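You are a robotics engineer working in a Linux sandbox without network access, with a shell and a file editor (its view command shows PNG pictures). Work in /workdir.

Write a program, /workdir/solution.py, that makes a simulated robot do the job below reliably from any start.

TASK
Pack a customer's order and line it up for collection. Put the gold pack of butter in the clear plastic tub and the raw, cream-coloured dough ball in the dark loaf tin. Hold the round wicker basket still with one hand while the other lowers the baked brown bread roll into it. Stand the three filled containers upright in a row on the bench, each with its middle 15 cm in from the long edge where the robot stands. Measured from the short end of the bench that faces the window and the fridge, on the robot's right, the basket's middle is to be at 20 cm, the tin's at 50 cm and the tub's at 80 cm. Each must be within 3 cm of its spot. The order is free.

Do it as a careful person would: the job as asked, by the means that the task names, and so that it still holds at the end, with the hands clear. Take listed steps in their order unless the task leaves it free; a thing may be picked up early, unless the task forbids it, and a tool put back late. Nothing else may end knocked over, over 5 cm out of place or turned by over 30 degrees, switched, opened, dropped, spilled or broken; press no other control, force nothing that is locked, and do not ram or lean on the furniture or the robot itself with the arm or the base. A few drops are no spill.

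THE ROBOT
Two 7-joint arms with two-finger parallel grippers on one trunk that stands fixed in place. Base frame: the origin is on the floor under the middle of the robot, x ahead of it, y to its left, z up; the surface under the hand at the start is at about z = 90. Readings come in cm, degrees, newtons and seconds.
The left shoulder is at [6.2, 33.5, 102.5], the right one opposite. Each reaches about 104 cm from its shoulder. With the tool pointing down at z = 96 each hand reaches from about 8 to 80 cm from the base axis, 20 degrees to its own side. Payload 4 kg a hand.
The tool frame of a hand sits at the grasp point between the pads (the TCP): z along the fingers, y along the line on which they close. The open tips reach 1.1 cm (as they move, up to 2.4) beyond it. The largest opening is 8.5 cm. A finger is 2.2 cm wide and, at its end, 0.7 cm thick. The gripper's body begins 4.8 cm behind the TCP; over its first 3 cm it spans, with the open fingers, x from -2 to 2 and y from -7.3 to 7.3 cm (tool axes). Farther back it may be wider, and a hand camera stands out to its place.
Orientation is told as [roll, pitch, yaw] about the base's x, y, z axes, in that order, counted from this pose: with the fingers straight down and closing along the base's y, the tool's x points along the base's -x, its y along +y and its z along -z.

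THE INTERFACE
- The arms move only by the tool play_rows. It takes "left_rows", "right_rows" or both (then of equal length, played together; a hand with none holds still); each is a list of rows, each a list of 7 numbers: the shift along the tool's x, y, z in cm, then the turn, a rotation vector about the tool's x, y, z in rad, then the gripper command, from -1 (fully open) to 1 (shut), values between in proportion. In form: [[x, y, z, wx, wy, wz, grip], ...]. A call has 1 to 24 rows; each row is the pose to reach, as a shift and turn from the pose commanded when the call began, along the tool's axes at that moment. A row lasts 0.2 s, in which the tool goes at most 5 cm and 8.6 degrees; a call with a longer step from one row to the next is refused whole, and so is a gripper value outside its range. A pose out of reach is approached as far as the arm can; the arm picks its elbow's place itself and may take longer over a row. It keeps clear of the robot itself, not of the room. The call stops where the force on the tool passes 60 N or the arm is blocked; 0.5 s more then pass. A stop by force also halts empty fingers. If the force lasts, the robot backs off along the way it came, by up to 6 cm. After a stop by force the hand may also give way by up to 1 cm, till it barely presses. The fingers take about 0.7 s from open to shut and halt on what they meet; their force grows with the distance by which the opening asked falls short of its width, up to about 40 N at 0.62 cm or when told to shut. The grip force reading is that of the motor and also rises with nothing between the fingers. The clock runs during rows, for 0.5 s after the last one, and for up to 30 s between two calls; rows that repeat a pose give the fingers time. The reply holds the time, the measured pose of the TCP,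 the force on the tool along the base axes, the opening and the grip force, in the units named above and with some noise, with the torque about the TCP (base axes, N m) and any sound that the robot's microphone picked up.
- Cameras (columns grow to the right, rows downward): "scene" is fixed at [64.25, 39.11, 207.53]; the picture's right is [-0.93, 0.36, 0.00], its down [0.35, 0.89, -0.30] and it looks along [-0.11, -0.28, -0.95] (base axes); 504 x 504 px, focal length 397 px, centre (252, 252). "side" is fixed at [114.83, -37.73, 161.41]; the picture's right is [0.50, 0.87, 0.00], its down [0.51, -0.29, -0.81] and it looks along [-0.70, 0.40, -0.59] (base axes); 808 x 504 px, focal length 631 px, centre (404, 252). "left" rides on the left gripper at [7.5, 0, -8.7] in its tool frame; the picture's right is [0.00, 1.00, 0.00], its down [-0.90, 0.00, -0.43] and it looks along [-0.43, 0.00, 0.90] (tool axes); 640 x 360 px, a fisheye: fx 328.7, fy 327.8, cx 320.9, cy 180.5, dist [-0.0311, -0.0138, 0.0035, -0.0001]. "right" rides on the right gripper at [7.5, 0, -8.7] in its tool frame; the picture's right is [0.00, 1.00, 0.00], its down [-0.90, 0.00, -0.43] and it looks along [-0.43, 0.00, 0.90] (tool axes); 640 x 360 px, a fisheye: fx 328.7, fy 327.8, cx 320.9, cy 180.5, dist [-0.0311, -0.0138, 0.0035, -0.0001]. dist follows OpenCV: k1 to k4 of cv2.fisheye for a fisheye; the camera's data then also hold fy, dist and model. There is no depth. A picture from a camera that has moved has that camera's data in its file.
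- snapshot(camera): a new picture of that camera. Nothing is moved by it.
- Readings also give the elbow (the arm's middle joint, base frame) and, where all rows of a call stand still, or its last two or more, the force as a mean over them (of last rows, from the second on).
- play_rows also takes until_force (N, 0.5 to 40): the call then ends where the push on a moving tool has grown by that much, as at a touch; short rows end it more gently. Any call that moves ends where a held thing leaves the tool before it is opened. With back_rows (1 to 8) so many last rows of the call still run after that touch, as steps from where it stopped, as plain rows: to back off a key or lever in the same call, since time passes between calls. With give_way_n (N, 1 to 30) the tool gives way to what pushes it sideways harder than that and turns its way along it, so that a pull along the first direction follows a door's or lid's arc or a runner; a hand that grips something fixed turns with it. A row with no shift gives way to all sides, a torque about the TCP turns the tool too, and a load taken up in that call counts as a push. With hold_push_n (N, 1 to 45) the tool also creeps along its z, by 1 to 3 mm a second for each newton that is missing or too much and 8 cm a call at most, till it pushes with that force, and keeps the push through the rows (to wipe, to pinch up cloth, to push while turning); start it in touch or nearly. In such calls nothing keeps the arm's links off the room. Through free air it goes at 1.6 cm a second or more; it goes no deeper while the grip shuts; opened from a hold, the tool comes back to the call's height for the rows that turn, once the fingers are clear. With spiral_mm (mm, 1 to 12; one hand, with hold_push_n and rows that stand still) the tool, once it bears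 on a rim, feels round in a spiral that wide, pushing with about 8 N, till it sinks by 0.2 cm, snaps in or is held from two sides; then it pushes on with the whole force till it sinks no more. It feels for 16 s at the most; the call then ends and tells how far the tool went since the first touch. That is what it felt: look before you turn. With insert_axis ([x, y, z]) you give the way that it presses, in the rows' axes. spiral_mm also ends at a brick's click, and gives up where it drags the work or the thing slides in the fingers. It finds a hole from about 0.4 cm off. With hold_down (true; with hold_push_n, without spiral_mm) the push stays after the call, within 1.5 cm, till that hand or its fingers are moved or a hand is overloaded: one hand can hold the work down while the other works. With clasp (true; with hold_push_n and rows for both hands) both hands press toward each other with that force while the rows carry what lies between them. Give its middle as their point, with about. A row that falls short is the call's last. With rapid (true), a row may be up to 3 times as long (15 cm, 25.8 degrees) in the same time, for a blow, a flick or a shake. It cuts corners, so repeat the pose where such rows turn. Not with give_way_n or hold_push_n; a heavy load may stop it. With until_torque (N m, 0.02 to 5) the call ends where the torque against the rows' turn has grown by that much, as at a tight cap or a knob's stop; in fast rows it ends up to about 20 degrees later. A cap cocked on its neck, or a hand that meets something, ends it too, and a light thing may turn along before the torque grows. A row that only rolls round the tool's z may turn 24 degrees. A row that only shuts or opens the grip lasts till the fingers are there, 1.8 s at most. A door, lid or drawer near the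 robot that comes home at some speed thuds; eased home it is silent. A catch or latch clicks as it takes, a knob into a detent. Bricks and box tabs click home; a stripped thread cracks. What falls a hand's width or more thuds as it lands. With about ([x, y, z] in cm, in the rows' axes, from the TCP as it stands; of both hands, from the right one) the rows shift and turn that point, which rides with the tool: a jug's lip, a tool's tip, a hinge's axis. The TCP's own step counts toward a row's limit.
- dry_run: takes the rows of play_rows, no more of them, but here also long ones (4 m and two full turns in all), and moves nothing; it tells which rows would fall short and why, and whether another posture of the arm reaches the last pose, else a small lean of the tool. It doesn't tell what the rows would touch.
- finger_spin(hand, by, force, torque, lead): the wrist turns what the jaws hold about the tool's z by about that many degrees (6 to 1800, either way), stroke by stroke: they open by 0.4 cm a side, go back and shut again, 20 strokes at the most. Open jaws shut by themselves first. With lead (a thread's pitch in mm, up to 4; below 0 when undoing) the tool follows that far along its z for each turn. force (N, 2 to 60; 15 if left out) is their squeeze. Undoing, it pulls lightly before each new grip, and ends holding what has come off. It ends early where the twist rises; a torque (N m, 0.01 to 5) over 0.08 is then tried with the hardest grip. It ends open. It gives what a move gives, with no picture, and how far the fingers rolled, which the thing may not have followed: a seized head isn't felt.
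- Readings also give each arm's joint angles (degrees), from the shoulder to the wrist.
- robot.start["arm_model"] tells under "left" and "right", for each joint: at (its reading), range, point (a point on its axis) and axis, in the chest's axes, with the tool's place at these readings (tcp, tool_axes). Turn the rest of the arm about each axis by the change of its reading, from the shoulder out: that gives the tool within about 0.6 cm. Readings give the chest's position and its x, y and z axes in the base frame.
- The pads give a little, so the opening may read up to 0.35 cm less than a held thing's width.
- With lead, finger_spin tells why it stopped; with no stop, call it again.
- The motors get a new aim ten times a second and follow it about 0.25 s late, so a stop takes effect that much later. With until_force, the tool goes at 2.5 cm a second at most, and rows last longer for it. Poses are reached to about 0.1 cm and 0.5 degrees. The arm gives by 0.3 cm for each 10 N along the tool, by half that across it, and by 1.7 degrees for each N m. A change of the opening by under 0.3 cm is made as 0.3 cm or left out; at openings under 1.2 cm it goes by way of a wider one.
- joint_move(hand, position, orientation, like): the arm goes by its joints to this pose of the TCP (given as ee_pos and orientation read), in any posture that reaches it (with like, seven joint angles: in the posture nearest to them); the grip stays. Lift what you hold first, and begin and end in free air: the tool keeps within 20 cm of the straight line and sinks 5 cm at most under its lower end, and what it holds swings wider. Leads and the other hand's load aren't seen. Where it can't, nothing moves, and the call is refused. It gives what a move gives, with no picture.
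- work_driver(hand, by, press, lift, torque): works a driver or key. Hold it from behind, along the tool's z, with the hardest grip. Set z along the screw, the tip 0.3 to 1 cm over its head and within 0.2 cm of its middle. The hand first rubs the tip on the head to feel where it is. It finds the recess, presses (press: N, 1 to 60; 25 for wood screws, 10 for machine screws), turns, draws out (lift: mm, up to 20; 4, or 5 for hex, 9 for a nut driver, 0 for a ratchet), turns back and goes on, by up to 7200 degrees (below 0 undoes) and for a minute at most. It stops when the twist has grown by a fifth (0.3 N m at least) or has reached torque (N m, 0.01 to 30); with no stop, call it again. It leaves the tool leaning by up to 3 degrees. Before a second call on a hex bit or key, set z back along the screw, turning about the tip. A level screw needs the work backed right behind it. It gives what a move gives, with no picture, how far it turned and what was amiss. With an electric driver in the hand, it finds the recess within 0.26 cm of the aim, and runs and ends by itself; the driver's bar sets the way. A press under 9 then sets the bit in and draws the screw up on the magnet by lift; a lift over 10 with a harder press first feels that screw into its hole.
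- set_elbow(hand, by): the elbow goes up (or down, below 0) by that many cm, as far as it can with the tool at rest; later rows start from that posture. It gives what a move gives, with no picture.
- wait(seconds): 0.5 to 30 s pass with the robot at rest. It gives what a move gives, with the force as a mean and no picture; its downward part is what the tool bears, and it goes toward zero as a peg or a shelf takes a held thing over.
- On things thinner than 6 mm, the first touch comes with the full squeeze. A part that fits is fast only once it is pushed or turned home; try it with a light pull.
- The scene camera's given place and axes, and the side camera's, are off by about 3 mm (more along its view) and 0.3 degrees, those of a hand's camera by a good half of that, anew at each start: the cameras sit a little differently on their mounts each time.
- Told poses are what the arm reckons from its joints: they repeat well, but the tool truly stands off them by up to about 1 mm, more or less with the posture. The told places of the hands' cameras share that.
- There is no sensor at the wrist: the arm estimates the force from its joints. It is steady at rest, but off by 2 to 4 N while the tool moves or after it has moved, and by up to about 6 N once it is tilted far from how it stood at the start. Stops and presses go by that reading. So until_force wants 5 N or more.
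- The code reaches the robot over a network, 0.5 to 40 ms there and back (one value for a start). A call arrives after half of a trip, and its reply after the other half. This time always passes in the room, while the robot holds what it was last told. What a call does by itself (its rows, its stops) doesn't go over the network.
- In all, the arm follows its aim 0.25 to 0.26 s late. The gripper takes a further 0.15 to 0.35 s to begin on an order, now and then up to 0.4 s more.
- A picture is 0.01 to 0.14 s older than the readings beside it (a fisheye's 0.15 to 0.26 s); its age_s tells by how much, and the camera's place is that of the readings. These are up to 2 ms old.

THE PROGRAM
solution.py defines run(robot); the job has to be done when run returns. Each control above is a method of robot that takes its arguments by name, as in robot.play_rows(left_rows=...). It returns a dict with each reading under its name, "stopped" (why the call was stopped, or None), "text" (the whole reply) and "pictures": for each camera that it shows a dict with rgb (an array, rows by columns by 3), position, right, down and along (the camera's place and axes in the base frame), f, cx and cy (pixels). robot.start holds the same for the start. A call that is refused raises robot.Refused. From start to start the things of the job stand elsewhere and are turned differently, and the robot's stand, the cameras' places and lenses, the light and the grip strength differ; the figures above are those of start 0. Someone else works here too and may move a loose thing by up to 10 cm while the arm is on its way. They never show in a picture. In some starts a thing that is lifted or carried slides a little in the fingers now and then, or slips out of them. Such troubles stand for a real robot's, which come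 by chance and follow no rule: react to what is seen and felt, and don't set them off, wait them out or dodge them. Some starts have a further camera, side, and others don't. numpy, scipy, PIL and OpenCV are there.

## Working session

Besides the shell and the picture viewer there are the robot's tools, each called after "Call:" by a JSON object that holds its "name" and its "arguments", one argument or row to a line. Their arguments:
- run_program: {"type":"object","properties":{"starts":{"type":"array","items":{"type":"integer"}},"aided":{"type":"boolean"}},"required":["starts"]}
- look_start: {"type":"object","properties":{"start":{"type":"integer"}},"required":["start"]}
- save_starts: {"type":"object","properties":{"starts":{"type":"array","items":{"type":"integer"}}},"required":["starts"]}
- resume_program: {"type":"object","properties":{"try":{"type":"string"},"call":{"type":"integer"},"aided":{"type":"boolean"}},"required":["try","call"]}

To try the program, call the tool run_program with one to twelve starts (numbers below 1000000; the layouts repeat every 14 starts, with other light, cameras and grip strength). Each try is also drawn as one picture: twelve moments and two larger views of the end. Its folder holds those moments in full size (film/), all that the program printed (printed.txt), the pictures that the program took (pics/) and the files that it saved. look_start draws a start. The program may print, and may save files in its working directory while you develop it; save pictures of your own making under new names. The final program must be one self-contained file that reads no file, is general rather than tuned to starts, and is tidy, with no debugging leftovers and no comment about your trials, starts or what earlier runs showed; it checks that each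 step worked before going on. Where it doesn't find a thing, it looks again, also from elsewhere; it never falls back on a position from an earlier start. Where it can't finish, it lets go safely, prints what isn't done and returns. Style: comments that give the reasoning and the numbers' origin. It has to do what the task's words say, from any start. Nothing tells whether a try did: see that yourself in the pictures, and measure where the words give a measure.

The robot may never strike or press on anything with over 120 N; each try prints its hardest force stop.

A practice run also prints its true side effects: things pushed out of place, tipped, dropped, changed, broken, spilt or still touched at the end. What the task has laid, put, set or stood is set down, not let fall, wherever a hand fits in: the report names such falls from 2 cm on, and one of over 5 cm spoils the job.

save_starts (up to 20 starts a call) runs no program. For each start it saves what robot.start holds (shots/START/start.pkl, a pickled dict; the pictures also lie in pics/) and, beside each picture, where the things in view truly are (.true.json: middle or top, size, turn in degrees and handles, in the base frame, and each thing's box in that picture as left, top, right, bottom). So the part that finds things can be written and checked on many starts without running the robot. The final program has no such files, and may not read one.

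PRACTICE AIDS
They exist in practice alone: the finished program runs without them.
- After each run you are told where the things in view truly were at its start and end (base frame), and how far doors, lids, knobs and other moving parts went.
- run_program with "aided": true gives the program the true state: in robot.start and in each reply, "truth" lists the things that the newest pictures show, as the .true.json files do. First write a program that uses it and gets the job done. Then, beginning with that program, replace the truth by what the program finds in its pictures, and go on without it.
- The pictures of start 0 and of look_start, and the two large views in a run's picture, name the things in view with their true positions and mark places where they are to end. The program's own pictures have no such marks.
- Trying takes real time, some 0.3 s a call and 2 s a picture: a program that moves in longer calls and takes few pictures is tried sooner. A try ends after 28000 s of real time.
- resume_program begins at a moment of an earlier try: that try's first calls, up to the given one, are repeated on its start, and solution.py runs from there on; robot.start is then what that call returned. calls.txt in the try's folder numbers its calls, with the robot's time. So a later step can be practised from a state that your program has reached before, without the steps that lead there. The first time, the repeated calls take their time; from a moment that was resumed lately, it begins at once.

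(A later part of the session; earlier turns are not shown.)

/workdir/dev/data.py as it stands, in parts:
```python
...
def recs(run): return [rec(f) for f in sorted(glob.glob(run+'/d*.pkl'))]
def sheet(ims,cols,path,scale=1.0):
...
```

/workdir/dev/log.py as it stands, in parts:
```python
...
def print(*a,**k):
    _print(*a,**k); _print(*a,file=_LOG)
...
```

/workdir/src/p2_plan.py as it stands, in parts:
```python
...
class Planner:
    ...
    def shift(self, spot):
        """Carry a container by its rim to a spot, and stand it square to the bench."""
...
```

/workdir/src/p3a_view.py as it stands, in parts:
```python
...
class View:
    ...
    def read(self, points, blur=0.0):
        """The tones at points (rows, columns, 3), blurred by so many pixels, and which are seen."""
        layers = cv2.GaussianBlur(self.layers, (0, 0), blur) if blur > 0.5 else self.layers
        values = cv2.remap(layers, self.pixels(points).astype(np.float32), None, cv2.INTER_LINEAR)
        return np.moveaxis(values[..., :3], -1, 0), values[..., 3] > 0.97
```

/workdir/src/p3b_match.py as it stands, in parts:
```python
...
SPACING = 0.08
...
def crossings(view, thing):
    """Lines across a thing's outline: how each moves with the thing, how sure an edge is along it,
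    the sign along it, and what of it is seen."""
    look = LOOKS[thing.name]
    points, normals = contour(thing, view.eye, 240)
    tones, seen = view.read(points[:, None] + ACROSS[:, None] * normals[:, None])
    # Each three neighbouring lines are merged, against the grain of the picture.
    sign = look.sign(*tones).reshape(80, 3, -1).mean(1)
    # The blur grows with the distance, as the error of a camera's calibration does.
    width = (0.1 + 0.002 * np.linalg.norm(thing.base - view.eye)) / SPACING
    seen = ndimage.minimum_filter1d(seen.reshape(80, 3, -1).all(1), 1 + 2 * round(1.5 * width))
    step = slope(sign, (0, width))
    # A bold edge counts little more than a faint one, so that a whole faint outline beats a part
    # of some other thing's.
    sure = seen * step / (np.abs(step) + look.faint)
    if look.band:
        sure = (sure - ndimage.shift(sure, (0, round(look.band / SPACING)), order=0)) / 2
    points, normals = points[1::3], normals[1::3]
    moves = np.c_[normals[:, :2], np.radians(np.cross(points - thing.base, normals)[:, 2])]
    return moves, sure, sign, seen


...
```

```bash
cd /workdir && cat src/p2_plan.py src/p4_job.py
```

```text
# ------------------------------------------------------------------------------------------------
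# Planning: which hand takes a thing how, and along which way
# ------------------------------------------------------------------------------------------------

RIM_GAP = 1.15          # between the open pads and a rim
BUTTER_OPENING = 7.8    # 0.8 cm on either side of the pack
BUTTER_RELEASE = 6.8    # wider than this, the finger links jam in the tub


def open_for(name):
    if name in CONTENT:
        return SHAPES[name].wall + 2 * RIM_GAP
    return BUTTER_OPENING if name == "butter" else WIDEST


def open_after(name):
    return BUTTER_RELEASE if name == "butter" else open_for(name)


def held_opening(name):
    return SHAPES[name].wall or SHAPES[name].squeeze


def rim_grips(thing):
    """Poses that pinch a container's wall, and a cost for each. The pads lie flat on the wall; the
    hand may swing sideways along it, which adds reach and makes room."""
    shape = thing.shape
    if thing.name == "basket":
        places = [(a, shape.half[0], 0, 0) for a in range(0, 360, 20)]
    else:
        places = [(a, shape.half[1], 0, 0) for a in (90, 270)]
        if thing.name == "tub":
            places += [(a, shape.half[0], 0, 0) for a in (0, 180)]
        else:   # off its middle the tin hangs askew, but dough in it may leave no other place
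            places += [(a, shape.half[1], s, 2.5) for a in (90, 270) for s in (-7.5, 7.5)]
    options = [(*place, swing, flip) for place in places
               for swing in (0, -15, 15, -30, 30, -40, 40) for flip in (1, -1)]
    angle, out, along, cost, swing, flip = np.array(options, float).T
    normal, tangent = heading(thing.yaw + angle), heading(thing.yaw + angle + 90)
    at = (thing.base + normal * (out - shape.wall / 2)[:, None] + tangent * along[:, None]
          + UP * (shape.height - 0.5))
    sin, cos = np.sin(np.radians(shape.pinch)), np.cos(np.radians(shape.pinch))
    across = normal * cos - UP * sin
    fingers = np.einsum("nij,nj->ni", turn(across, swing), -UP * cos - normal * sin)
    across = across * flip[:, None]
    return Pose(at, np.stack([np.cross(across, fingers), across, fingers], -1)), cost + (swing / 35) ** 2


def item_grips(thing, yaws, pitches):
    """Poses that take a content from above, closing across the given yaws."""
    yaw, pitch = (grid.ravel() for grid in np.meshgrid(yaws, pitches))
    if thing.name in SOFT:
        # Soft things are widest 1.7 cm up, so the open fingers' lower corners go to 0.5 cm.
        lean = np.radians(np.abs(pitch))
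        height = 0.5 + tip_reach(WIDEST) * np.cos(lean) + 1.1 * np.sin(lean)
    else:
        # By its upper half only: the finger links then stay high, where the tub is wide.
        height = np.full(len(yaw), thing.shape.height - 0.1)
    return Pose(thing.base + height[:, None] * UP, pitched(yaw, pitch)), yaw, pitch


def closed_on(name, pose):
    """Where the hand is once it has closed at this pose (see Arm.grip)."""
    return pose.backed(tip_reach(SHAPES[name].squeeze) - tip_reach(WIDEST)) if name in SOFT else pose


@dataclass(frozen=True)
class Step:
    """One thing carried by one hand."""
    arm: Arm
    thing: Thing
    pick: Pose
    goal: Thing
    place: Pose
    merit: float
    into: Thing = None      # the container that it goes into
    helper: Arm = None      # the hand that holds this container still,
    hold: Pose = None       # and where

    def following(self, into, hold):
        """The same step for the container as it has been seen since."""
        goal = replace(self.goal, x=into.x, y=into.y, yaw=self.goal.yaw + into.yaw - self.into.yaw)
        return replace(self, into=into, hold=hold, goal=goal, place=self.place.carried(self.into, into))


class Planner:
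    """Judges poses and ways by the room round them, for one state of the bench."""

    def __init__(self, arms, bench, things, clutter, margin):
        self.arms, self.bench, self.things, self.clutter = arms, bench, things, clutter
        self.margin = margin        # the least room that is accepted

    def after(self, moved):
        """The planner for the bench as it is once this thing, with what it holds, has moved."""
        things = {**self.things, moved.name: moved}
        if self.filled(moved.name):
            item = self.things[CONTENT[moved.name]]
            things[item.name] = replace(item, x=moved.x, y=moved.y)
        return Planner(self.arms, self.bench, things, self.clutter, self.margin)

    def filled(self, name):
        item = self.things.get(CONTENT.get(name))
        return item is not None and name in self.things and self.things[name].holds(item)

    def placed(self, name, within=ON_SPOT):
        return name in self.things and self.things[name].apart(self.bench.spot(name)) < within

    def load(self, name):
        return (name, CONTENT[name]) if self.filled(name) else (name,)

    def room(self, points, skip=(), other=None):
        """Distance of points from the things, the clutter and the other arm's balls."""
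        # Clutter is mostly lower than assumed, and its map is coarse: it counts for 1 cm less.
        room = slab(self.clutter.distance(points), points[..., 2] - CLUTTER_TOP) + 1.0
        for thing in self.things.values():
            if thing.name not in skip:
                room = np.minimum(room, thing.distance(points))
        if other is not None:
            gaps = cdist(points.reshape(-1, 3), other[0]) - other[1]
            room = np.minimum(room, gaps.min(-1).reshape(room.shape) - 0.8)     # extra care
        return room

    def hand_room(self, poses, opening, touched, skip=(), other=None):
        """Least room round the hand at each pose. It is meant to be close to the touched things,
        so its pads may meet them and the rest has only to miss them."""
        middles, radii = hand_balls(opening)
        points = poses.points(middles)
        room = self.room(points, (*skip, *(thing.name for thing in touched)), other) - radii
        body, radii = points[..., PADS:, :], radii[PADS:]
        close = np.min([body[..., 2] - BENCH_Z] + [thing.distance(body) for thing in touched], axis=0)
        return np.minimum(room.min(-1), (close - radii).min(-1) + 1.3)

    def merit(self, arm, poses, opening, touched, skip=(), other=None):
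        """How good poses are to come to and leave along the fingers; -inf where they won't do."""
        slack = np.minimum(arm.slack(poses), arm.slack(poses.hover()))
        merit, able = np.full(len(poses), -np.inf), np.flatnonzero(slack > 0)
        if len(able):
            way = stacked([poses[able].backed(by) for by in (0, 2, 4, 7, 10)])
            room = self.hand_room(way, opening, touched, skip, other).min(0)
            crossing = np.maximum(0, -arm.side * poses.at[able, 1])     # into the other arm's half
            merit[able] = np.where(room < self.margin, -np.inf, np.minimum(room, 3.0)
                                   + 0.4 * np.minimum(slack[able], 3.0) - crossing / 40)
        return merit

    def way(self, step, start=None):
        """The lowest clear way for a step, as (lifted pose, corner or None, pose over the goal).
        A thing that is carried low comes to no harm if it slips."""
        arm, name = step.arm, step.thing.name
        pick = closed_on(name, step.pick)
        hull, skip = pick.local(step.thing.hull()), self.load(name)
        start = pick if start is None else start
        other = step.helper and step.helper.balls(step.hold, held_opening(step.into.name))

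        def room(poses):
            hand = self.hand_room(poses, held_opening(name), (), skip, other)
            return np.minimum(hand, self.room(poses.points(hull), skip, other).min(-1))

        chord = step.place.at - start.at
        aside = np.cross(UP, chord) / max(np.hypot(*chord[:2]), 1e-6)
        least = step.into.shape.height + 1.5 if step.into else 0
        for lift in sorted({max(lift, least) for lift in (1.5, 4.0, 6.5, 9.0, 12.0)}):
            high = start.raised(max(0, pick.at[2] + lift - (step.thing.foot - BENCH_Z) - start.at[2]))
            over = step.place.raised(lift - (step.goal.foot - BENCH_Z))
            if step.helper:     # come down on a slant, from the side away from the holding hand
                over = Pose(over.at + 0.25 * (step.into.base - step.hold.at) * [1, 1, 0], over.axes)
            enough = min(1.2, room(high) - 0.1, max(room(over) - 0.1, self.margin))
            for offset in (0, -5, 5, -10, 10, -16, 16):
                via = (high.at + over.at) / 2 + offset * aside if offset else None
                path = arm.between(high, over, level=True, via=via, step=1.5)
                if (room(path).min() >= enough and arm.slack(path).min() > -1.0
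                        and (via is None or self.bench.inside(via) > 8)):
                    return high, via, over
        return None

    def best(self, steps):
        """The best of the steps that has a way; those far down the list aren't worth the time."""
        steps = sorted(steps, key=lambda step: -step.merit)[:12]
        return next((step for step in steps if self.way(step)), None)

    def free(self, goal, gap):
        hull = goal.hull()
        return (self.room(hull, self.load(goal.name)).min() > gap and self.bench.inside(hull).min() > 0
                and all(thing.beside(goal.base) > 0 and goal.beside(thing.base) > 0
                        for thing in self.things.values() if thing.name not in self.load(goal.name)))

    def shift(self, spot):
        """Carry a container by its rim to a spot, and stand it square to the bench."""
        thing, steps = self.things[spot.name], []
        grips, cost = rim_grips(thing)
        square = wrap(spot.yaw - thing.yaw, 180 if thing.name == "tin" else 90)
        turns = {"basket": (0, -30, 30), "tin": (square, 0), "tub": (square, 0)}[thing.name]
        for arm in self.arms:
            picks = self.merit(arm, grips, open_for(thing.name), [thing]) - cost
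            able = np.flatnonzero(picks > -np.inf)
            for rank, by in enumerate(turns):
                goal = replace(spot, yaw=thing.yaw + by)
                if not (len(able) and self.free(goal, max(self.margin, 0.6))):
                    continue
                places = grips[able].carried(thing, goal)
                merits = picks[able] - 1.5 * rank + self.merit(
                    arm, places, open_for(thing.name), [goal], self.load(thing.name))
                for n in np.argsort(-merits)[:8]:
                    pick, place = grips[able[n]], places[n]
                    turned = arm.yaw_and_lean(place)[0] - arm.yaw_and_lean(pick)[0]
                    # Not the long way round the last joint's gap.
                    if merits[n] > -np.inf and abs(turned - by) < 90:
                        steps.append(Step(arm, thing, pick, goal, place, merits[n]))
        return self.best(steps)

    def transfers(self, arm, goal, yaws, into=None, other=None):
        """Steps that take a content to a goal, with the hand at one of these yaws there."""
        thing = self.things[goal.name]
        # The tub has no room for a hand that leans much.
        pitches = np.arange(-16, 17, 8) if into and into.name == "tub" else np.arange(-40, 41, 8)
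        across = (0, 180) if thing.name == "butter" else np.arange(0, 360, 15)
        picks, pick_yaw, pick_pitch = item_grips(thing, thing.yaw + np.array(across), pitches)
        places, place_yaw, place_pitch = item_grips(goal, yaws, pitches)
        first = self.merit(arm, picks, open_for(thing.name), [thing], other=other)
        if thing.name == "dough":   # across its narrow side, which just fits between the fingers
            first -= (wrap(pick_yaw - thing.yaw, 180) / 30) ** 2
        places = closed_on(thing.name, places)
        last = self.merit(arm, places, open_after(thing.name), [into] if into else [],
                          (thing.name,), other)
        # Butter has to come down as level as it lay; a soft lump settles by itself.
        tipped = np.abs(pick_pitch[:, None] - place_pitch)
        twists = arm.posture(picks)[3][:, None] - arm.posture(places)[3]
        merits = (first[:, None] + last - (pick_pitch[:, None] / 35) ** 2 - tipped / 12
                  - np.abs(twists) / 120)
        merits[tipped > (16 if thing.name in SOFT else 0)] = -np.inf
        steps = []
        for i, k in zip(*np.unravel_index(np.argsort(-merits, axis=None)[:12], merits.shape)):
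            if merits[i, k] > -np.inf:
                laid = replace(goal, yaw=thing.yaw + place_yaw[k] - pick_yaw[i])
                steps.append(Step(arm, thing, picks[i], laid, places[k], merits[i, k], into))
        return steps

    def lay(self, spot):
        """Lay a content on the bench at a spot."""
        yaws = self.things[spot.name].yaw + np.arange(0, 360, 30)
        steps = [step for arm in self.arms for step in self.transfers(arm, spot, yaws)]
        return self.best([step for step in steps if self.free(step.goal, 2.0)])

    def fill(self, name):
        """Put a container's content into it."""
        into = self.things[name]
        goal = Thing(CONTENT[name], into.x, into.y, foot=BENCH_Z + FLOOR)
        if name != "basket":
            # The open hand fits into the tin and the tub only with its width along their length.
            yaws = into.yaw + np.array([90, 270])
            return self.best([step for arm in self.arms
                              for step in self.transfers(arm, goal, yaws, into)])
        steps = []
        grips, cost = rim_grips(into)
        for helper, arm in (self.arms, self.arms[::-1]):
            holds = self.merit(helper, grips, open_for(name), [into]) - cost / 2
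            # The holding hand keeps to its own side of the basket, so the arms don't cross.
            wrists = grips.backed(HAND).at - into.base
            toward = (helper.shoulder - arm.shoulder) / np.linalg.norm(helper.shoulder - arm.shoulder)
            holds[wrists @ toward < 5] = -np.inf
            for n in np.argsort(-holds)[:10]:
                if holds[n] > -np.inf:
                    other = helper.balls(grips[n], into.shape.wall)
                    steps += [replace(step, helper=helper, hold=grips[n], merit=step.merit + holds[n])
                              for step in self.transfers(arm, goal, np.arange(0, 360, 20), into, other)[:3]]
        return self.best(steps)

    def useful(self):
        """A step that does a part of the job, if one is possible now."""
        known = [name for name in CONTENT if name in self.things]
        empty = [name for name in known if CONTENT[name] in self.things and not self.filled(name)]
        step = self.fill("basket") if "basket" in empty else None
        for name in known:
            if not step and not self.placed(name):
                step = self.shift(self.bench.spot(name))
                # An empty basket may only go where both hands get at it.
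                if step and name == "basket" and name in empty and not self.after(step.goal).fill(name):
                    step = None
        for name in empty:
            # Dough lies where the tin is pinched, so the tin is filled at its spot.
            if not step and (name == "tub" or name == "tin" and self.placed(name)):
                step = self.fill(name)
        return step

    def free_spots(self, name):
        """Free places near a thing, nearest first and well apart, off the others' spots."""
        thing, spots = self.things[name], []
        others = [self.bench.spot(other) for other in CONTENT if other != name]
        for far in (7, 11, 15, 20, 26):
            for angle in range(0, 360, 30):
                x, y, _ = thing.base + far * heading(angle)
                spot = replace(thing, x=x, y=y, foot=BENCH_Z)
                hull = spot.hull()
                if (self.free(spot, 3.0) and self.bench.inside(hull).min() > 3
                        and all(other.beside(hull).min() > 2.5 for other in others)
                        and all(spot.apart(taken) > 7 for taken in spots)):
                    spots.append(spot)
        return spots

    def making_room(self):
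        """The shortest move of a thing out of the way after which a useful step is possible."""
        packed = [CONTENT[name] for name in CONTENT if self.filled(name)]
        spots = [spot for name in self.things if name not in packed
                 and not (self.filled(name) and self.placed(name)) for spot in self.free_spots(name)]

        def effort(spot):   # handling does a soft thing no good, and a placed container is done
            return (spot.apart(self.things[spot.name]) + 6 * (spot.name in SOFT)
                    + 20 * (spot.name in CONTENT and self.placed(spot.name)))

        for spot in sorted(spots, key=effort):
            step = self.shift(spot) if spot.name in CONTENT else self.lay(spot)
            if step and self.after(step.goal).useful():
                return step
        return None


# ------------------------------------------------------------------------------------------------
# Doing the job
# ------------------------------------------------------------------------------------------------

MOST_ROUNDS = 30    # the job takes six to eight steps when nothing goes wrong
TOUCH = 8.0         # twice the error of the force reading


class Job:
    def __init__(self, robot):
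        self.arms = (Arm(robot, "left"), Arm(robot, "right"))
        self.sight = Sight(robot, self.arms)

    def planner(self, margin=0.3):
        sight = self.sight
        return Planner(self.arms, sight.bench, sight.things, sight.clutter, margin)

    def undone(self, within=ON_SPOT):
        planner = self.planner()
        return ([f"the {CONTENT[name]} is not in the {name}" for name in CONTENT if not planner.filled(name)]
                + [f"the {name} is not on its spot" for name in CONTENT if not planner.placed(name, within)])

    def next_step(self):
        for margin in (1.0, 0.3):       # a tight fit only where nothing else is left
            planner = self.planner(margin)
            step = planner.useful() or planner.making_room()
            if step:
                return step
        return None

    def rest(self):
        for arm in self.arms:
            arm.withdraw()
        for arm in self.arms:
            if np.linalg.norm(arm.pose.at - arm.rest.at) > 2:
                arm.travel(arm.rest)

    def aimed(self, arm, thing, pose):
        """Look at a thing from where the hand is; gives it and the pose, both corrected."""
        seen = self.sight.inspect(arm, thing)
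        if seen is None:
            raise Setback(f"the {thing.name} is not where it was")
        if seen.apart(thing) > 2.0 or abs(seen.yaw - thing.yaw) > 12:
            raise Setback(f"the {thing.name} stands otherwise than was planned for")
        return seen, pose.carried(thing, seen)

    def take(self, arm, thing, pose):
        """Come down on a thing and close the fingers on it."""
        name = thing.name
        arm.travel(pose.hover(), open_for(name))
        thing, pose = self.aimed(arm, thing, pose)
        arm.move(pose.backed(6.0), step=2.0)
        thing, pose = self.aimed(arm, thing, pose)
        if arm.feel(pose, TOUCH) > 0.7:
            raise Setback(f"the hand met something on its way to the {name}")
        opening = arm.grip(0.0 if name in CONTENT else thing.shape.squeeze, keep_tips=name in SOFT)
        if name not in SOFT:    # a soft thing doesn't stop the fingers; it is checked once lifted
            width = thing.shape.wall or 2 * thing.shape.half[1]
            if not width - 0.45 < opening < width + 0.6:
                raise Setback(f"the fingers closed to {opening} cm, not on the {name}")
        return thing, pose

    def let_go(self, arm, name):
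        arm.grip(open_after(name))
        arm.withdraw()

    def set_down(self, arm, name, place):
        """Lower what is held until it stands; False if it meets something too high for that."""
        if name in SOFT:
            # It creeps down in the grip by about 0.5 cm, and a firm touch would dent it.
            return arm.feel(place.raised(0.4), 6.0) < 2.0
        return arm.feel(place.raised(-0.25), TOUCH) < 1.6

    def carry(self, step):
        arm, name = step.arm, step.thing.name
        if step.into:
            looker, pose = (step.helper, step.hold) if step.helper else (arm, step.place)
            if step.helper:
                into, hold = self.take(looker, step.into, pose)
            else:
                looker.travel(pose.hover())
                into, hold = self.aimed(looker, step.into, pose)[0], None
            step = step.following(into, hold)
        thing, pick = self.take(arm, step.thing, step.pick)
        step = replace(step, thing=thing, pick=pick)
        way = self.planner().way(step)
        if way is None:
            raise Setback(f"there is no way for the {name}")
        high, via, over = way
        arm.move(high, step=1.5)
        if name not in CONTENT and not self.sight.in_hand(arm, name):
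            raise Setback(f"the {name} didn't come along")
        arm.move(over, level=True, via=via, step=2.5)
        if step.into and not step.helper:
            into, over = self.aimed(arm, step.into, over)
            step = step.following(into, None)
            arm.move(over, step=1.5)
        if not self.set_down(arm, name, step.place):
            raise Setback(f"the {name} met something on its way down")
        self.let_go(arm, name)
        arm.move(step.place.hover())
        self.sight.expect(self.planner().after(step.goal).things)
        self.sight.inspect(arm, step.goal)
        if step.helper:
            self.let_go(step.helper, step.into.name)

    def run(self):
        self.sight.survey()
        for _ in range(MOST_ROUNDS):
            self.rest()
            self.sight.update()
            if not self.undone():
                break
            step = self.next_step()
            if step is None:
                break
            try:
                self.carry(step)
            except Setback as reason:
                print(f"Trying anew: {reason}.")
                for arm in self.arms:
                    if arm.pose.at[2] < TRAVEL_Z - 1 or arm.asked < WIDEST:
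                        arm.grip(max(arm.asked, open_after(step.thing.name if arm is step.arm else "basket")))
        self.rest()
        for what in self.undone(3.0):
            print(f"Not done: {what}.")


def run(robot):
    Job(robot).run()
```

```bash
cd /workdir && for f in mk.sh log.py stub.py data.py lib.py ev.py ov.py t1.py plan_test.py; do echo "=== $f"; cat dev/$f; done; ls -dt runs/* | head -30; ls shots/0 shots/0/pics; cat shots/0/pics/*scene*.true.json | head -80
```

```text
=== mk.sh
cd /workdir
case $1 in
 stub) cat src/p0_head.py src/p1_arm.py src/p2_plan.py dev/stub.py src/p4_job.py dev/log.py > solution.py;;
 dev) cat src/p0_head.py src/p1_arm.py src/p3_sight.py src/p2_plan.py src/p4_job.py dev/log.py dev/rec.py > solution.py;;
 final) cat src/p0_head.py src/p1_arm.py src/p3_sight.py src/p2_plan.py src/p4_job.py > solution.py;;
esac
python3 -c "import ast;ast.parse(open('solution.py').read())"; wc -l solution.py
=== log.py
_LOG=open('log.txt','w',buffering=1)
_print=print
def print(*a,**k):
    _print(*a,**k); _print(*a,file=_LOG)
def note(*a): _print(*a,file=_LOG)
def _desc(st):
    f=lambda a,p:'(%.0f %.0f y%.0f l%.0f)'%(p.at[0],p.at[1],a.yaw_and_lean(p)[0],np.degrees(np.linalg.norm(a.yaw_and_lean(p)[1])))
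    return '%s %s%s %s>%s m%.1f'%(st.arm.name[0],st.thing.name,'>'+st.into.name if st.into else '',f(st.arm,st.pick),f(st.arm,st.place),st.merit)+(' hold'+f(st.helper,st.hold) if st.helper else '')
_carry=Job.carry
def _c(s,step):
    note('STEP',_desc(step)); _carry(s,step)
Job.carry=_c
_play=Arm.play
def _p(s,steps,**o):
    r=_play(s,steps,**o)
    note('  .',s.reply['time'],s.name[0],len(steps),s.read('ee_pos'),'F',s.read('wrist_force'),'o',s.read('opening'),s.read('finger_force'),'J',[round(j) for j in s.read('joint angles')],o or '',r or '',[(k,v) for k,v in s.reply.items() if 'sound' in k or 'heard' in k] or '')
    return r
Arm.play=_p
=== stub.py
import pickle
N={'butter pack':'butter','dough tub':'tub','dough ball':'dough','loaf tin':'tin','proving basket':'basket','bread roll':'roll'}
def true_things(L):
    T={}
    for t in L:
        if t['name'] in N:
            n=N[t['name']]; yaw=t.get('yaw',0)
            if n=='dough':
                c=np.array(t['corners']); a,b=c[0]-c[2],c[1]-c[3]; v=a if np.linalg.norm(a)>np.linalg.norm(b) else b; yaw=np.degrees(np.arctan2(v[1],v[0]))
            T[n]=Thing(n,t['centre'][0],t['centre'][1],float(yaw))
    return T
class TrueClutter:
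    def __init__(s,b): s.b=b
    def distance(s,p):
        q=p-s.b.corner; x,y=q[...,0],q[...,1]
        return np.min([rounded_box(x-70.2,y-33.2,(27.5,2),1.5),rounded_box(x-51.4,y-64.1,(7,5.5),1),rounded_box(x-20,y-100.7,(6,3.3),2),rounded_box(x-33,y-125,(4.5,4.5),4.5),rounded_box(x-53,y-107.8,(7,4.5),1)],axis=0)
class Sight:
    def __init__(s,robot,arms):
        s.robot=robot; s.arms=arms; s.things=true_things(robot.start['truth']); d=s.things['dough']
        s.bench=Bench(np.array([d.x-48.2,d.y-43.1,90.]),0.); s.clutter=TrueClutter(s.bench); s.n=0
    def snap(s,cam,tag,name=None):
        r=s.robot.snapshot(camera=cam); s.n+=1
        p=dict(r['pictures'][cam]); p['png']=cv2.imencode('.png',p.pop('rgb'))[1]
        pickle.dump(dict(pic=p,cam=cam,tag=tag,name=name,truth=r['truth'],bench=s.bench.corner,prior={k:(t.x,t.y,t.yaw) for k,t in s.things.items()},
            arms={a.name:(a.pose.at,a.pose.axes,a.read('opening'),a.read('elbow')) for a in s.arms}),open('d%03d.pkl'%s.n,'wb'))
        T=true_things(r['truth'])
        for k,t in T.items():
            if t.apart(s.things[k])>1.5 and tag!='held' and all(np.hypot(t.x-a.pose.at[0],t.y-a.pose.at[1])>3 for a in s.arms): print('   seen elsewhere',tag,k,round(t.x,1),round(t.y,1),round(t.yaw),'was',round(s.things[k].x,1),round(s.things[k].y,1),round(s.things[k].yaw))
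        return T
    def survey(s):
        for a in s.arms:
            for y,yaw in ((16,0),(34,25)):
                a.travel(Pose(np.array([40.,a.side*y,123.]),pitched(a.side*yaw,0))); s.snap(a.name,'survey')
            a.travel(a.rest)
    def update(s):
        s.u=getattr(s,'u',0)+1
        if s.u in (1,3,5,7):
            for c in ('left','right')+(('side',) if 'side' in s.robot.start['pictures'] else ()): s.snap(c,'rest')
        s.things={**s.things,**s.snap('scene','update')}
    def inspect(s,arm,thing):
        t=s.snap(arm.name,'inspect',thing.name).get(thing.name)
        if t is None: return None
        t=replace(t,yaw=thing.yaw if t.name in('roll','basket') else thing.yaw+wrap(t.yaw-thing.yaw,180),foot=thing.foot); s.things={**s.things,t.name:t}; return t
    def in_hand(s,arm,name):
        t=s.snap(arm.name,'held',name)[name]; return np.hypot(t.x-arm.pose.at[0],t.y-arm.pose.at[1])<3
    def expect(s,things): s.things=things
=== data.py
import pickle, glob, cv2, numpy as np, os
def rec(f):
    d=pickle.load(open(f,'rb')); p=d['pic']; p['rgb']=cv2.imdecode(p.pop('png'),1); d['file']=f; return d
def recs(run): return [rec(f) for f in sorted(glob.glob(run+'/d*.pkl'))]
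def sheet(ims,cols,path,scale=1.0):
    ims=[cv2.resize(i,None,fx=scale,fy=scale,interpolation=cv2.INTER_AREA) if scale!=1 else i for i in ims]
    h=max(i.shape[0] for i in ims); w=max(i.shape[1] for i in ims); rows=(len(ims)+cols-1)//cols
    S=np.zeros((rows*h,cols*w,3),np.uint8)
    for k,i in enumerate(ims):
        if i.ndim==2: i=np.dstack([i]*3)
        S[k//cols*h:k//cols*h+i.shape[0],k%cols*w:k%cols*w+i.shape[1]]=i
    cv2.imwrite(path,S[:,:,::-1])
=== lib.py
import sys, os; sys.path.insert(0,'/workdir/dev')
from data import *
import json, time
def build(*parts):
    g={'__name__':'sol'}
    import types; m=types.ModuleType('sol'); sys.modules['sol']=m
    exec(compile(''.join(open('/workdir/src/%s.py'%p).read() for p in parts),'sol','exec'),m.__dict__); return m
N={'butter pack':'butter','dough tub':'tub','dough ball':'dough','loaf tin':'tin','proving basket':'basket','bread roll':'roll'}
def true_things(S,L):
    T={}
    for t in L:
        if t['name'] in N:
            n=N[t['name']]; yaw=t.get('yaw',0)
            if n=='dough':
                c=np.array(t['corners']); a,b=c[0]-c[2],c[1]-c[3]; v=a if np.linalg.norm(a)>np.linalg.norm(b) else b; yaw=np.degrees(np.arctan2(v[1],v[0]))
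            z0={'butter':2.0,'tub':5.0,'dough':2.1,'tin':3.5,'basket':3.2,'roll':2.3}[n]
            T[n]=S.Thing(n,t['centre'][0],t['centre'][1],float(yaw),t['centre'][2]-z0)
    return T
RUNS=sorted(glob.glob('/workdir/runs/009_*')+glob.glob('/workdir/runs/01[01]_*'))
=== ev.py
from lib import *
from dataclasses import replace
S=build('p0_head','p1_arm','p3a_view','p3b_match')
class FakeRobot:
    start=pickle.load(open('/workdir/shots/0/start.pkl','rb'))
ARMS={n:S.Arm(FakeRobot,n) for n in('left','right')}
def balls(d):
    B=[ARMS[n].balls(S.Pose(a[0],a[1]),a[2],np.array(a[3])) for n,a in d['arms'].items()]
    return np.vstack([b[0] for b in B]),np.concatenate([b[1] for b in B])
def view_of(d,name=None):
    T=true_things(S,d['truth']); B=balls(d); held=False
    for k in('butter','dough','roll'):
        if k in T and k!=name and T[k].foot>91.5 and d['cam'] in d['arms'] and np.linalg.norm(T[k].base-d['arms'][d['cam']][0])<6:
            B=np.vstack([B[0],T[k].hull(),T[k].base+[0,0,2.5]]),np.r_[B[1],np.full(len(T[k].hull()),.6),2.6]; held=True
    return S.View(d['pic'],B),T,held
def cases(name):
    out=[]
    for run in RUNS:
        for d in recs(run):
            if d['tag']=='inspect' and d['name']==name and not(run.endswith('start6') and int(d['file'][-7:-4])>42):
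                v,T,held=view_of(d,name)
                if name in T:
                    t=T[name]
                    if name=='dough' and t.foot<90.3: t=replace(t,yaw=-24.)
                    d['pic']['rgb']=None; out.append((v,t,d['file'][14:],held,d))
    return out
def errors(C,name,seed=0,show=None):
    rng=np.random.default_rng(seed); E=[]
    for v,t,f,held,d in C:
        g=replace(t,x=t.x+rng.uniform(-.9,.9),y=t.y+rng.uniform(-.9,.9),yaw=t.yaw+rng.uniform(-3,3))
        m=S.fit([v],g); o=m.thing; a=d['arms'][d['cam']][1]; e=o.base-t.base; to=(t.base-v.eye); to=to[:2]/to[2]
        E.append([e[0],e[1],o.yaw-t.yaw if S.LOOKS[name].period else 0,e@a[:,0],e@a[:,1],e[:2]@to/max(to@to,.05),m.sure,m.seen,m.sign])
        if show and np.hypot(*e[:2])>show: print('  ',f,held,np.round(E[-1],2))
    return np.array(E)
np.set_printoptions(linewidth=200,suppress=True,precision=2)
if __name__=='__main__':
    for name in sys.argv[1:]:
        C=cases(name)
        if name in S.SOFT: C=[c for c in C if c[1].foot<90.3]
        t=time.time(); E=errors(C,name,show=.75); print(name,len(E),'%.3f s'%((time.time()-t)/len(E)),'x y yaw tx ty h sure seen col\n  mean',E.mean(0),'\n  sd  ',E.std(0),'\n  min ',E.min(0),'\n  max ',E.max(0))
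=== ov.py
from ev import *
def overlay(d,ts,cols=((0,255,0),(255,0,0))):
    v,T,held=view_of(d); im=cv2.resize(d['pic']['rgb'],None,fx=1.4,fy=1.4,interpolation=cv2.INTER_CUBIC)
    for t,c in zip(ts,cols):
        for u in v.pixels(S.contour(t,v.eye,120)[0]): cv2.circle(im,tuple(np.round((u+.5)*1.4-.5).astype(int).clip(-999,9999).tolist()),1,c,-1)
    return im
if __name__=='__main__':
    name=sys.argv[1]; ims=[]
    for f in sys.argv[2:]:
        d=rec('/workdir/runs/'+f+'.pkl'); v,T,_=view_of(d,name); m=S.fit([v],T[name]); ims.append(overlay(d,[T[name],m.thing]))
    sheet(ims,2,'/workdir/tmp/a.png')
=== t1.py
from ev import *
src=open('/workdir/src/p3b_match.py').read()
name=sys.argv[1]; C=cases(name)
def variant(label,*subs):
    s=src
    for a,b in subs:
        assert a in s,a; s=s.replace(a,b)
    exec(s,S.__dict__); E=np.vstack([errors(C,name,seed) for seed in(0,1)]); r=np.hypot(E[:,0],E[:,1])
    print(label,'rms %.2f p95 %.2f max %.2f'%(np.sqrt((r**2).mean()),np.percentile(r,95),r.max()),'mean',E.mean(0)[[0,1,3,4,5,6]],'yaw sd %.2f'%E[:,2].std(),flush=True)
after=("""    sure = seen * step / (np.abs(step) + look.faint)
    if look.band:
        sure = (sure - ndimage.shift(sure, (0, round(look.band / SPACING)), order=0)) / 2
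""","""    if look.band:
        step = (seen * step - ndimage.shift(seen * step, (0, round(look.band / SPACING)), order=0)) / 2
    sure = seen * step / (np.abs(step) + look.faint)
""")
variant('base'); variant('after',after)
if name=='basket':
    for z in(5.9,6.1,6.3):
        for r,b in((8.8,.5),(8.85,.65),(8.7,.5)):
            variant('after z%.1f r%.2f b%.2f'%(z,r,b),after,('(6.1, (8.95, 8.95), 8.95)','(%f, (%f, %f), %f)'%(z,r,r,r)),('band=0.75','band=%f'%b))
else:
    for b in(1.3,1.6): variant('b%.1f'%b,('band=1.45','band=%f'%b))
    for f in(.015,.06): variant('f%.3f'%f,('0.03, -9, 180','%f, -9, 180'%f))
    for f in(0.,1.): variant('light%.1f'%f,('0.6 * (light','%f * (light'%f))
=== plan_test.py
import sys,time,json,glob,pickle,types
exec(open('src/p0_head.py').read()+open('src/p1_arm.py').read()+open('src/p2_plan.py').read())
N={'butter pack':'butter','dough tub':'tub','dough ball':'dough','loaf tin':'tin','proving basket':'basket','bread roll':'roll'}
def true_things(L):
    T={}
    for t in L:
        if t['name'] in N:
            n=N[t['name']]; yaw=t.get('yaw',0)
            if n=='dough':
                c=np.array(t['corners']); a,b=c[0]-c[2],c[1]-c[3]; v=a if np.linalg.norm(a)>np.linalg.norm(b) else b; yaw=np.degrees(np.arctan2(v[1],v[0]))
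            T[n]=Thing(n,t['centre'][0],t['centre'][1],float(yaw))
    return T
def load_start(i):
    s=pickle.load(open(f'shots/{i}/start.pkl','rb')); L=[]
    for f in glob.glob(f'shots/{i}/pics/*.true.json'): L+=json.load(open(f))['things']
    T=true_things(L); d=T['dough']
    return s,T,Bench(np.array([d.x-48.2,d.y-43.1,90.]),0.)
class TrueClutter:
    def __init__(s,b): s.b=b
    def distance(s,p):
        q=p-s.b.corner; x,y=q[...,0],q[...,1]
        return np.min([rounded_box(x-70.2,y-33.2,(27.5,2),1.5),rounded_box(x-51.4,y-64.1,(7,5.5),1),rounded_box(x-20,y-100.7,(6,3.3),2),rounded_box(x-33,y-125,(4.5,4.5),4.5),rounded_box(x-53,y-107.8,(7,4.5),1)],axis=0)
def desc(st):
    f=lambda a,p:'(%.0f %.0f y%.0f l%.0f)'%(p.at[0],p.at[1],a.yaw_and_lean(p)[0],np.degrees(np.linalg.norm(a.yaw_and_lean(p)[1])))
    return '%s %s%s %s>%s m%.1f'%(st.arm.name[0],st.thing.name,'>'+st.into.name if st.into else '',f(st.arm,st.pick),f(st.arm,st.place),st.merit)+(' hold'+f(st.helper,st.hold) if st.helper else '')
def simulate(s,T,b,verbose=True):
    robot=types.SimpleNamespace(start=s); arms=[Arm(robot,'left'),Arm(robot,'right')]; out=[]
    for k in range(12):
        t=time.time(); st=None
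        P=Planner(arms,b,T,TrueClutter(b),1)
        if all(P.filled(n) and P.placed(n) for n in CONTENT): return True,out
        for m in (1.0,0.3):
            P=Planner(arms,b,T,TrueClutter(b),m); st=P.useful(); tag=''
            if not st: st=P.making_room(); tag='ROOM '
            if st: break
        if not st: return False,out
        h,v,o=P.way(st)
        out.append('  %s%s lift %.1f%s [%.1f] %.1fs'%(tag,desc(st),h.at[2]-st.pick.at[2],' via' if v is not None else '',m,time.time()-t))
        T=P.after(st.goal).things
    return False,out
if __name__=='__main__':
    for i in map(int,sys.argv[1:]):
        s,T,b=load_start(i); ok,out=simulate(s,T,b); print(i,ok); print('\n'.join(out))
runs/011_start6
runs/011_start35
runs/011_start5
runs/011_start23
runs/011_start47
runs/011_start14
runs/011_start59
runs/011_start22
runs/011_start11
runs/011_start4
runs/011_start10
runs/011_start3
runs/010_start9
runs/010_start7
runs/010_start2
runs/010_start13
runs/010_start8
runs/010_start12
runs/009_start1
runs/006_start0
runs/005_start0
runs/004_start0
runs/003_start0
runs/002_start0
shots/0:
pics
start.pkl

shots/0/pics:
000_left.json
000_left.png
000_left.true.json
000_right.json
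000_right.png
000_right.true.json
000_scene.json
000_scene.png
000_scene.true.json
000_side.json
000_side.png
000_side.true.json
{"time_s": 0.0, "things": [{"name": "butter pack", "centre": [47.1, 59.6, 92.0], "size": [10.0, 6.2, 4.0], "yaw": 167.0, "tilt": 0, "foot_top_z": [90.0, 94.0], "box": [317, 414, 361, 446]}, {"name": "dough tub", "centre": [63.3, 31.8, 95.0], "size": [17.6, 16.2, 10.0], "yaw": -91.0, "tilt": 0, "foot_top_z": [90.0, 100.0], "box": [208, 313, 281, 391]}, {"name": "bench top", "top": [91.0, 53.0, 90.0], "size": [124.0, 196.0], "yaw": 180.0}, {"name": "dough ball", "centre": [73.2, -7.9, 92.1], "corners": [[73.2, -12.3, 91.6], [77.9, -8.8, 91.6], [73.8, -3.9, 90.9], [68.6, -7.3, 91.5]], "top_z": 94.8, "box": [153, 228, 185, 255]}, {"name": "loaf tin", "centre": [52.5, -2.7, 93.5], "size": [25.0, 13.0, 7.0], "yaw": 180.0, "tilt": 0, "foot_top_z": [90.0, 97.0], "box": [192, 197, 282, 260]}, {"name": "proving basket", "centre": [57.0, -23.0, 93.2], "size": [17.6, 17.2, 6.3], "yaw": 180.0, "tilt": 0, "foot_top_z": [90.0, 96.3], "box": [172, 152, 229, 205]}, {"name": "bread roll", "centre": [39.7, -31.1, 92.3], "corners": [[41.4, -35.3, 91.8], [43.9, -29.4, 91.7], [38.0, -27.1, 91.2], [35.5, -33.0, 91.6]], "top_z": 95.4, "box": [230, 133, 256, 159]}]}
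```

```bash
cd /workdir && python3 - <<'E'
import re
s=open('src/p3b_match.py').read()
s=s.replace("""    # A bold edge counts little more than a faint one, so that a whole faint outline beats a part
    # of some other thing's.
    sure = seen * step / (np.abs(step) + look.faint)
    if look.band:
        sure = (sure - ndimage.shift(sure, (0, round(look.band / SPACING)), order=0)) / 2
""","""    if look.band:
        step = (seen * step - ndimage.shift(seen * step, (0, round(look.band / SPACING)), order=0)) / 2
    # A bold edge counts little more than a faint one, so that a whole faint outline beats a part
    # of some other thing's.
    sure = seen * step / (np.abs(step) + look.faint)
""").replace('(6.1, (8.95, 8.95), 8.95)','(6.3, (8.82, 8.82), 8.82)').replace('band=0.75','band=0.6')
open('src/p3b_match.py','w').write(s)
E
python3 dev/ev.py tub basket; python3 - <<'E'
import sys; sys.path.insert(0,'/workdir/dev')
from data import *
R=recs('/workdir/runs/011_start5')
print([(d['file'][-7:-4],d['cam'],d['tag'],d['name']) for d in R])
sheet([d['pic']['rgb'] for d in R[:8]],3,'/workdir/tmp/a.png',0.8)
E
```

```text
tub 103 0.025 s x y yaw tx ty h sure seen col
  mean [ 0.04  0.   -0.18  0.02 -0.07  0.03  0.57  0.81 -0.44] 
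  sd   [0.2  0.16 0.75 0.19 0.17 0.53 0.07 0.11 0.04] 
  min  [-0.45 -0.59 -2.41 -0.59 -0.51 -1.45  0.25  0.31 -0.55] 
  max  [ 0.57  0.36  3.4   0.37  0.3   1.1   0.73  0.91 -0.37]
   010_start13/d006.pkl False [ 0.74 -0.2   0.    0.76 -0.08  0.47  0.76  0.89 -0.31]
basket 95 0.016 s x y yaw tx ty h sure seen col
  mean [ 0.21  0.04  0.    0.17 -0.08  0.13  0.71  0.84 -0.21] 
  sd   [0.23 0.22 0.   0.24 0.22 0.41 0.07 0.06 0.11] 
  min  [-0.54 -0.5   0.   -0.43 -0.58 -1.13  0.41  0.74 -0.5 ] 
  max  [0.74 0.51 0.   0.76 0.45 0.94 0.82 1.   0.05]
[('001', 'left', 'survey', None), ('002', 'left', 'survey', None), ('003', 'right', 'survey', None), ('004', 'right', 'survey', None), ('005', 'left', 'rest', None), ('006', 'right', 'rest', None), ('007', 'side', 'rest', None), ('008', 'scene', 'update', None), ('009', 'left', 'inspect', 'basket'), ('010', 'left', 'inspect', 'basket'), ('011', 'right', 'inspect', 'roll'), ('012', 'right', 'inspect', 'roll'), ('013', 'right', 'held', 'roll'), ('014', 'right', 'inspect', 'roll'), ('015', 'scene', 'update', None), ('016', 'right', 'inspect', 'basket'), ('017', 'right', 'inspect', 'basket'), ('018', 'right', 'inspect', 'basket'), ('019', 'left', 'rest', None), ('020', 'right', 'rest', None), ('021', 'side', 'rest', None), ('022', 'scene', 'update', None), ('023', 'right', 'inspect', 'tin'), ('024', 'right', 'inspect', 'tin'), ('025', 'right', 'inspect', 'tin'), ('026', 'scene', 'update', None), ('027', 'left', 'inspect', 'tub'), ('028', 'left', 'inspect', 'tub'), ('029', 'left', 'inspect', 'tub'), ('030', 'left', 'rest', None), ('031', 'right', 'rest', None), ('032', 'side', 'rest', None), ('033', 'scene', 'update', None), ('034', 'right', 'inspect', 'tin'), ('035', 'right', 'inspect', 'dough'), ('036', 'right', 'inspect', 'dough'),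 ('037', 'right', 'held', 'dough'), ('038', 'right', 'inspect', 'tin'), ('039', 'right', 'inspect', 'dough'), ('040', 'scene', 'update', None), ('041', 'left', 'inspect', 'tub'), ('042', 'left', 'inspect', 'butter'), ('043', 'left', 'inspect', 'butter'), ('044', 'left', 'held', 'butter'), ('045', 'left', 'rest', None), ('046', 'right', 'rest', None), ('047', 'side', 'rest', None), ('048', 'scene', 'update', None), ('049', 'left', 'inspect', 'tub'), ('050', 'left', 'inspect', 'butter'), ('051', 'left', 'inspect', 'butter'), ('052', 'left', 'held', 'butter'), ('053', 'left', 'inspect', 'tub'), ('054', 'left', 'inspect', 'butter'), ('055', 'scene', 'update', None)]
```

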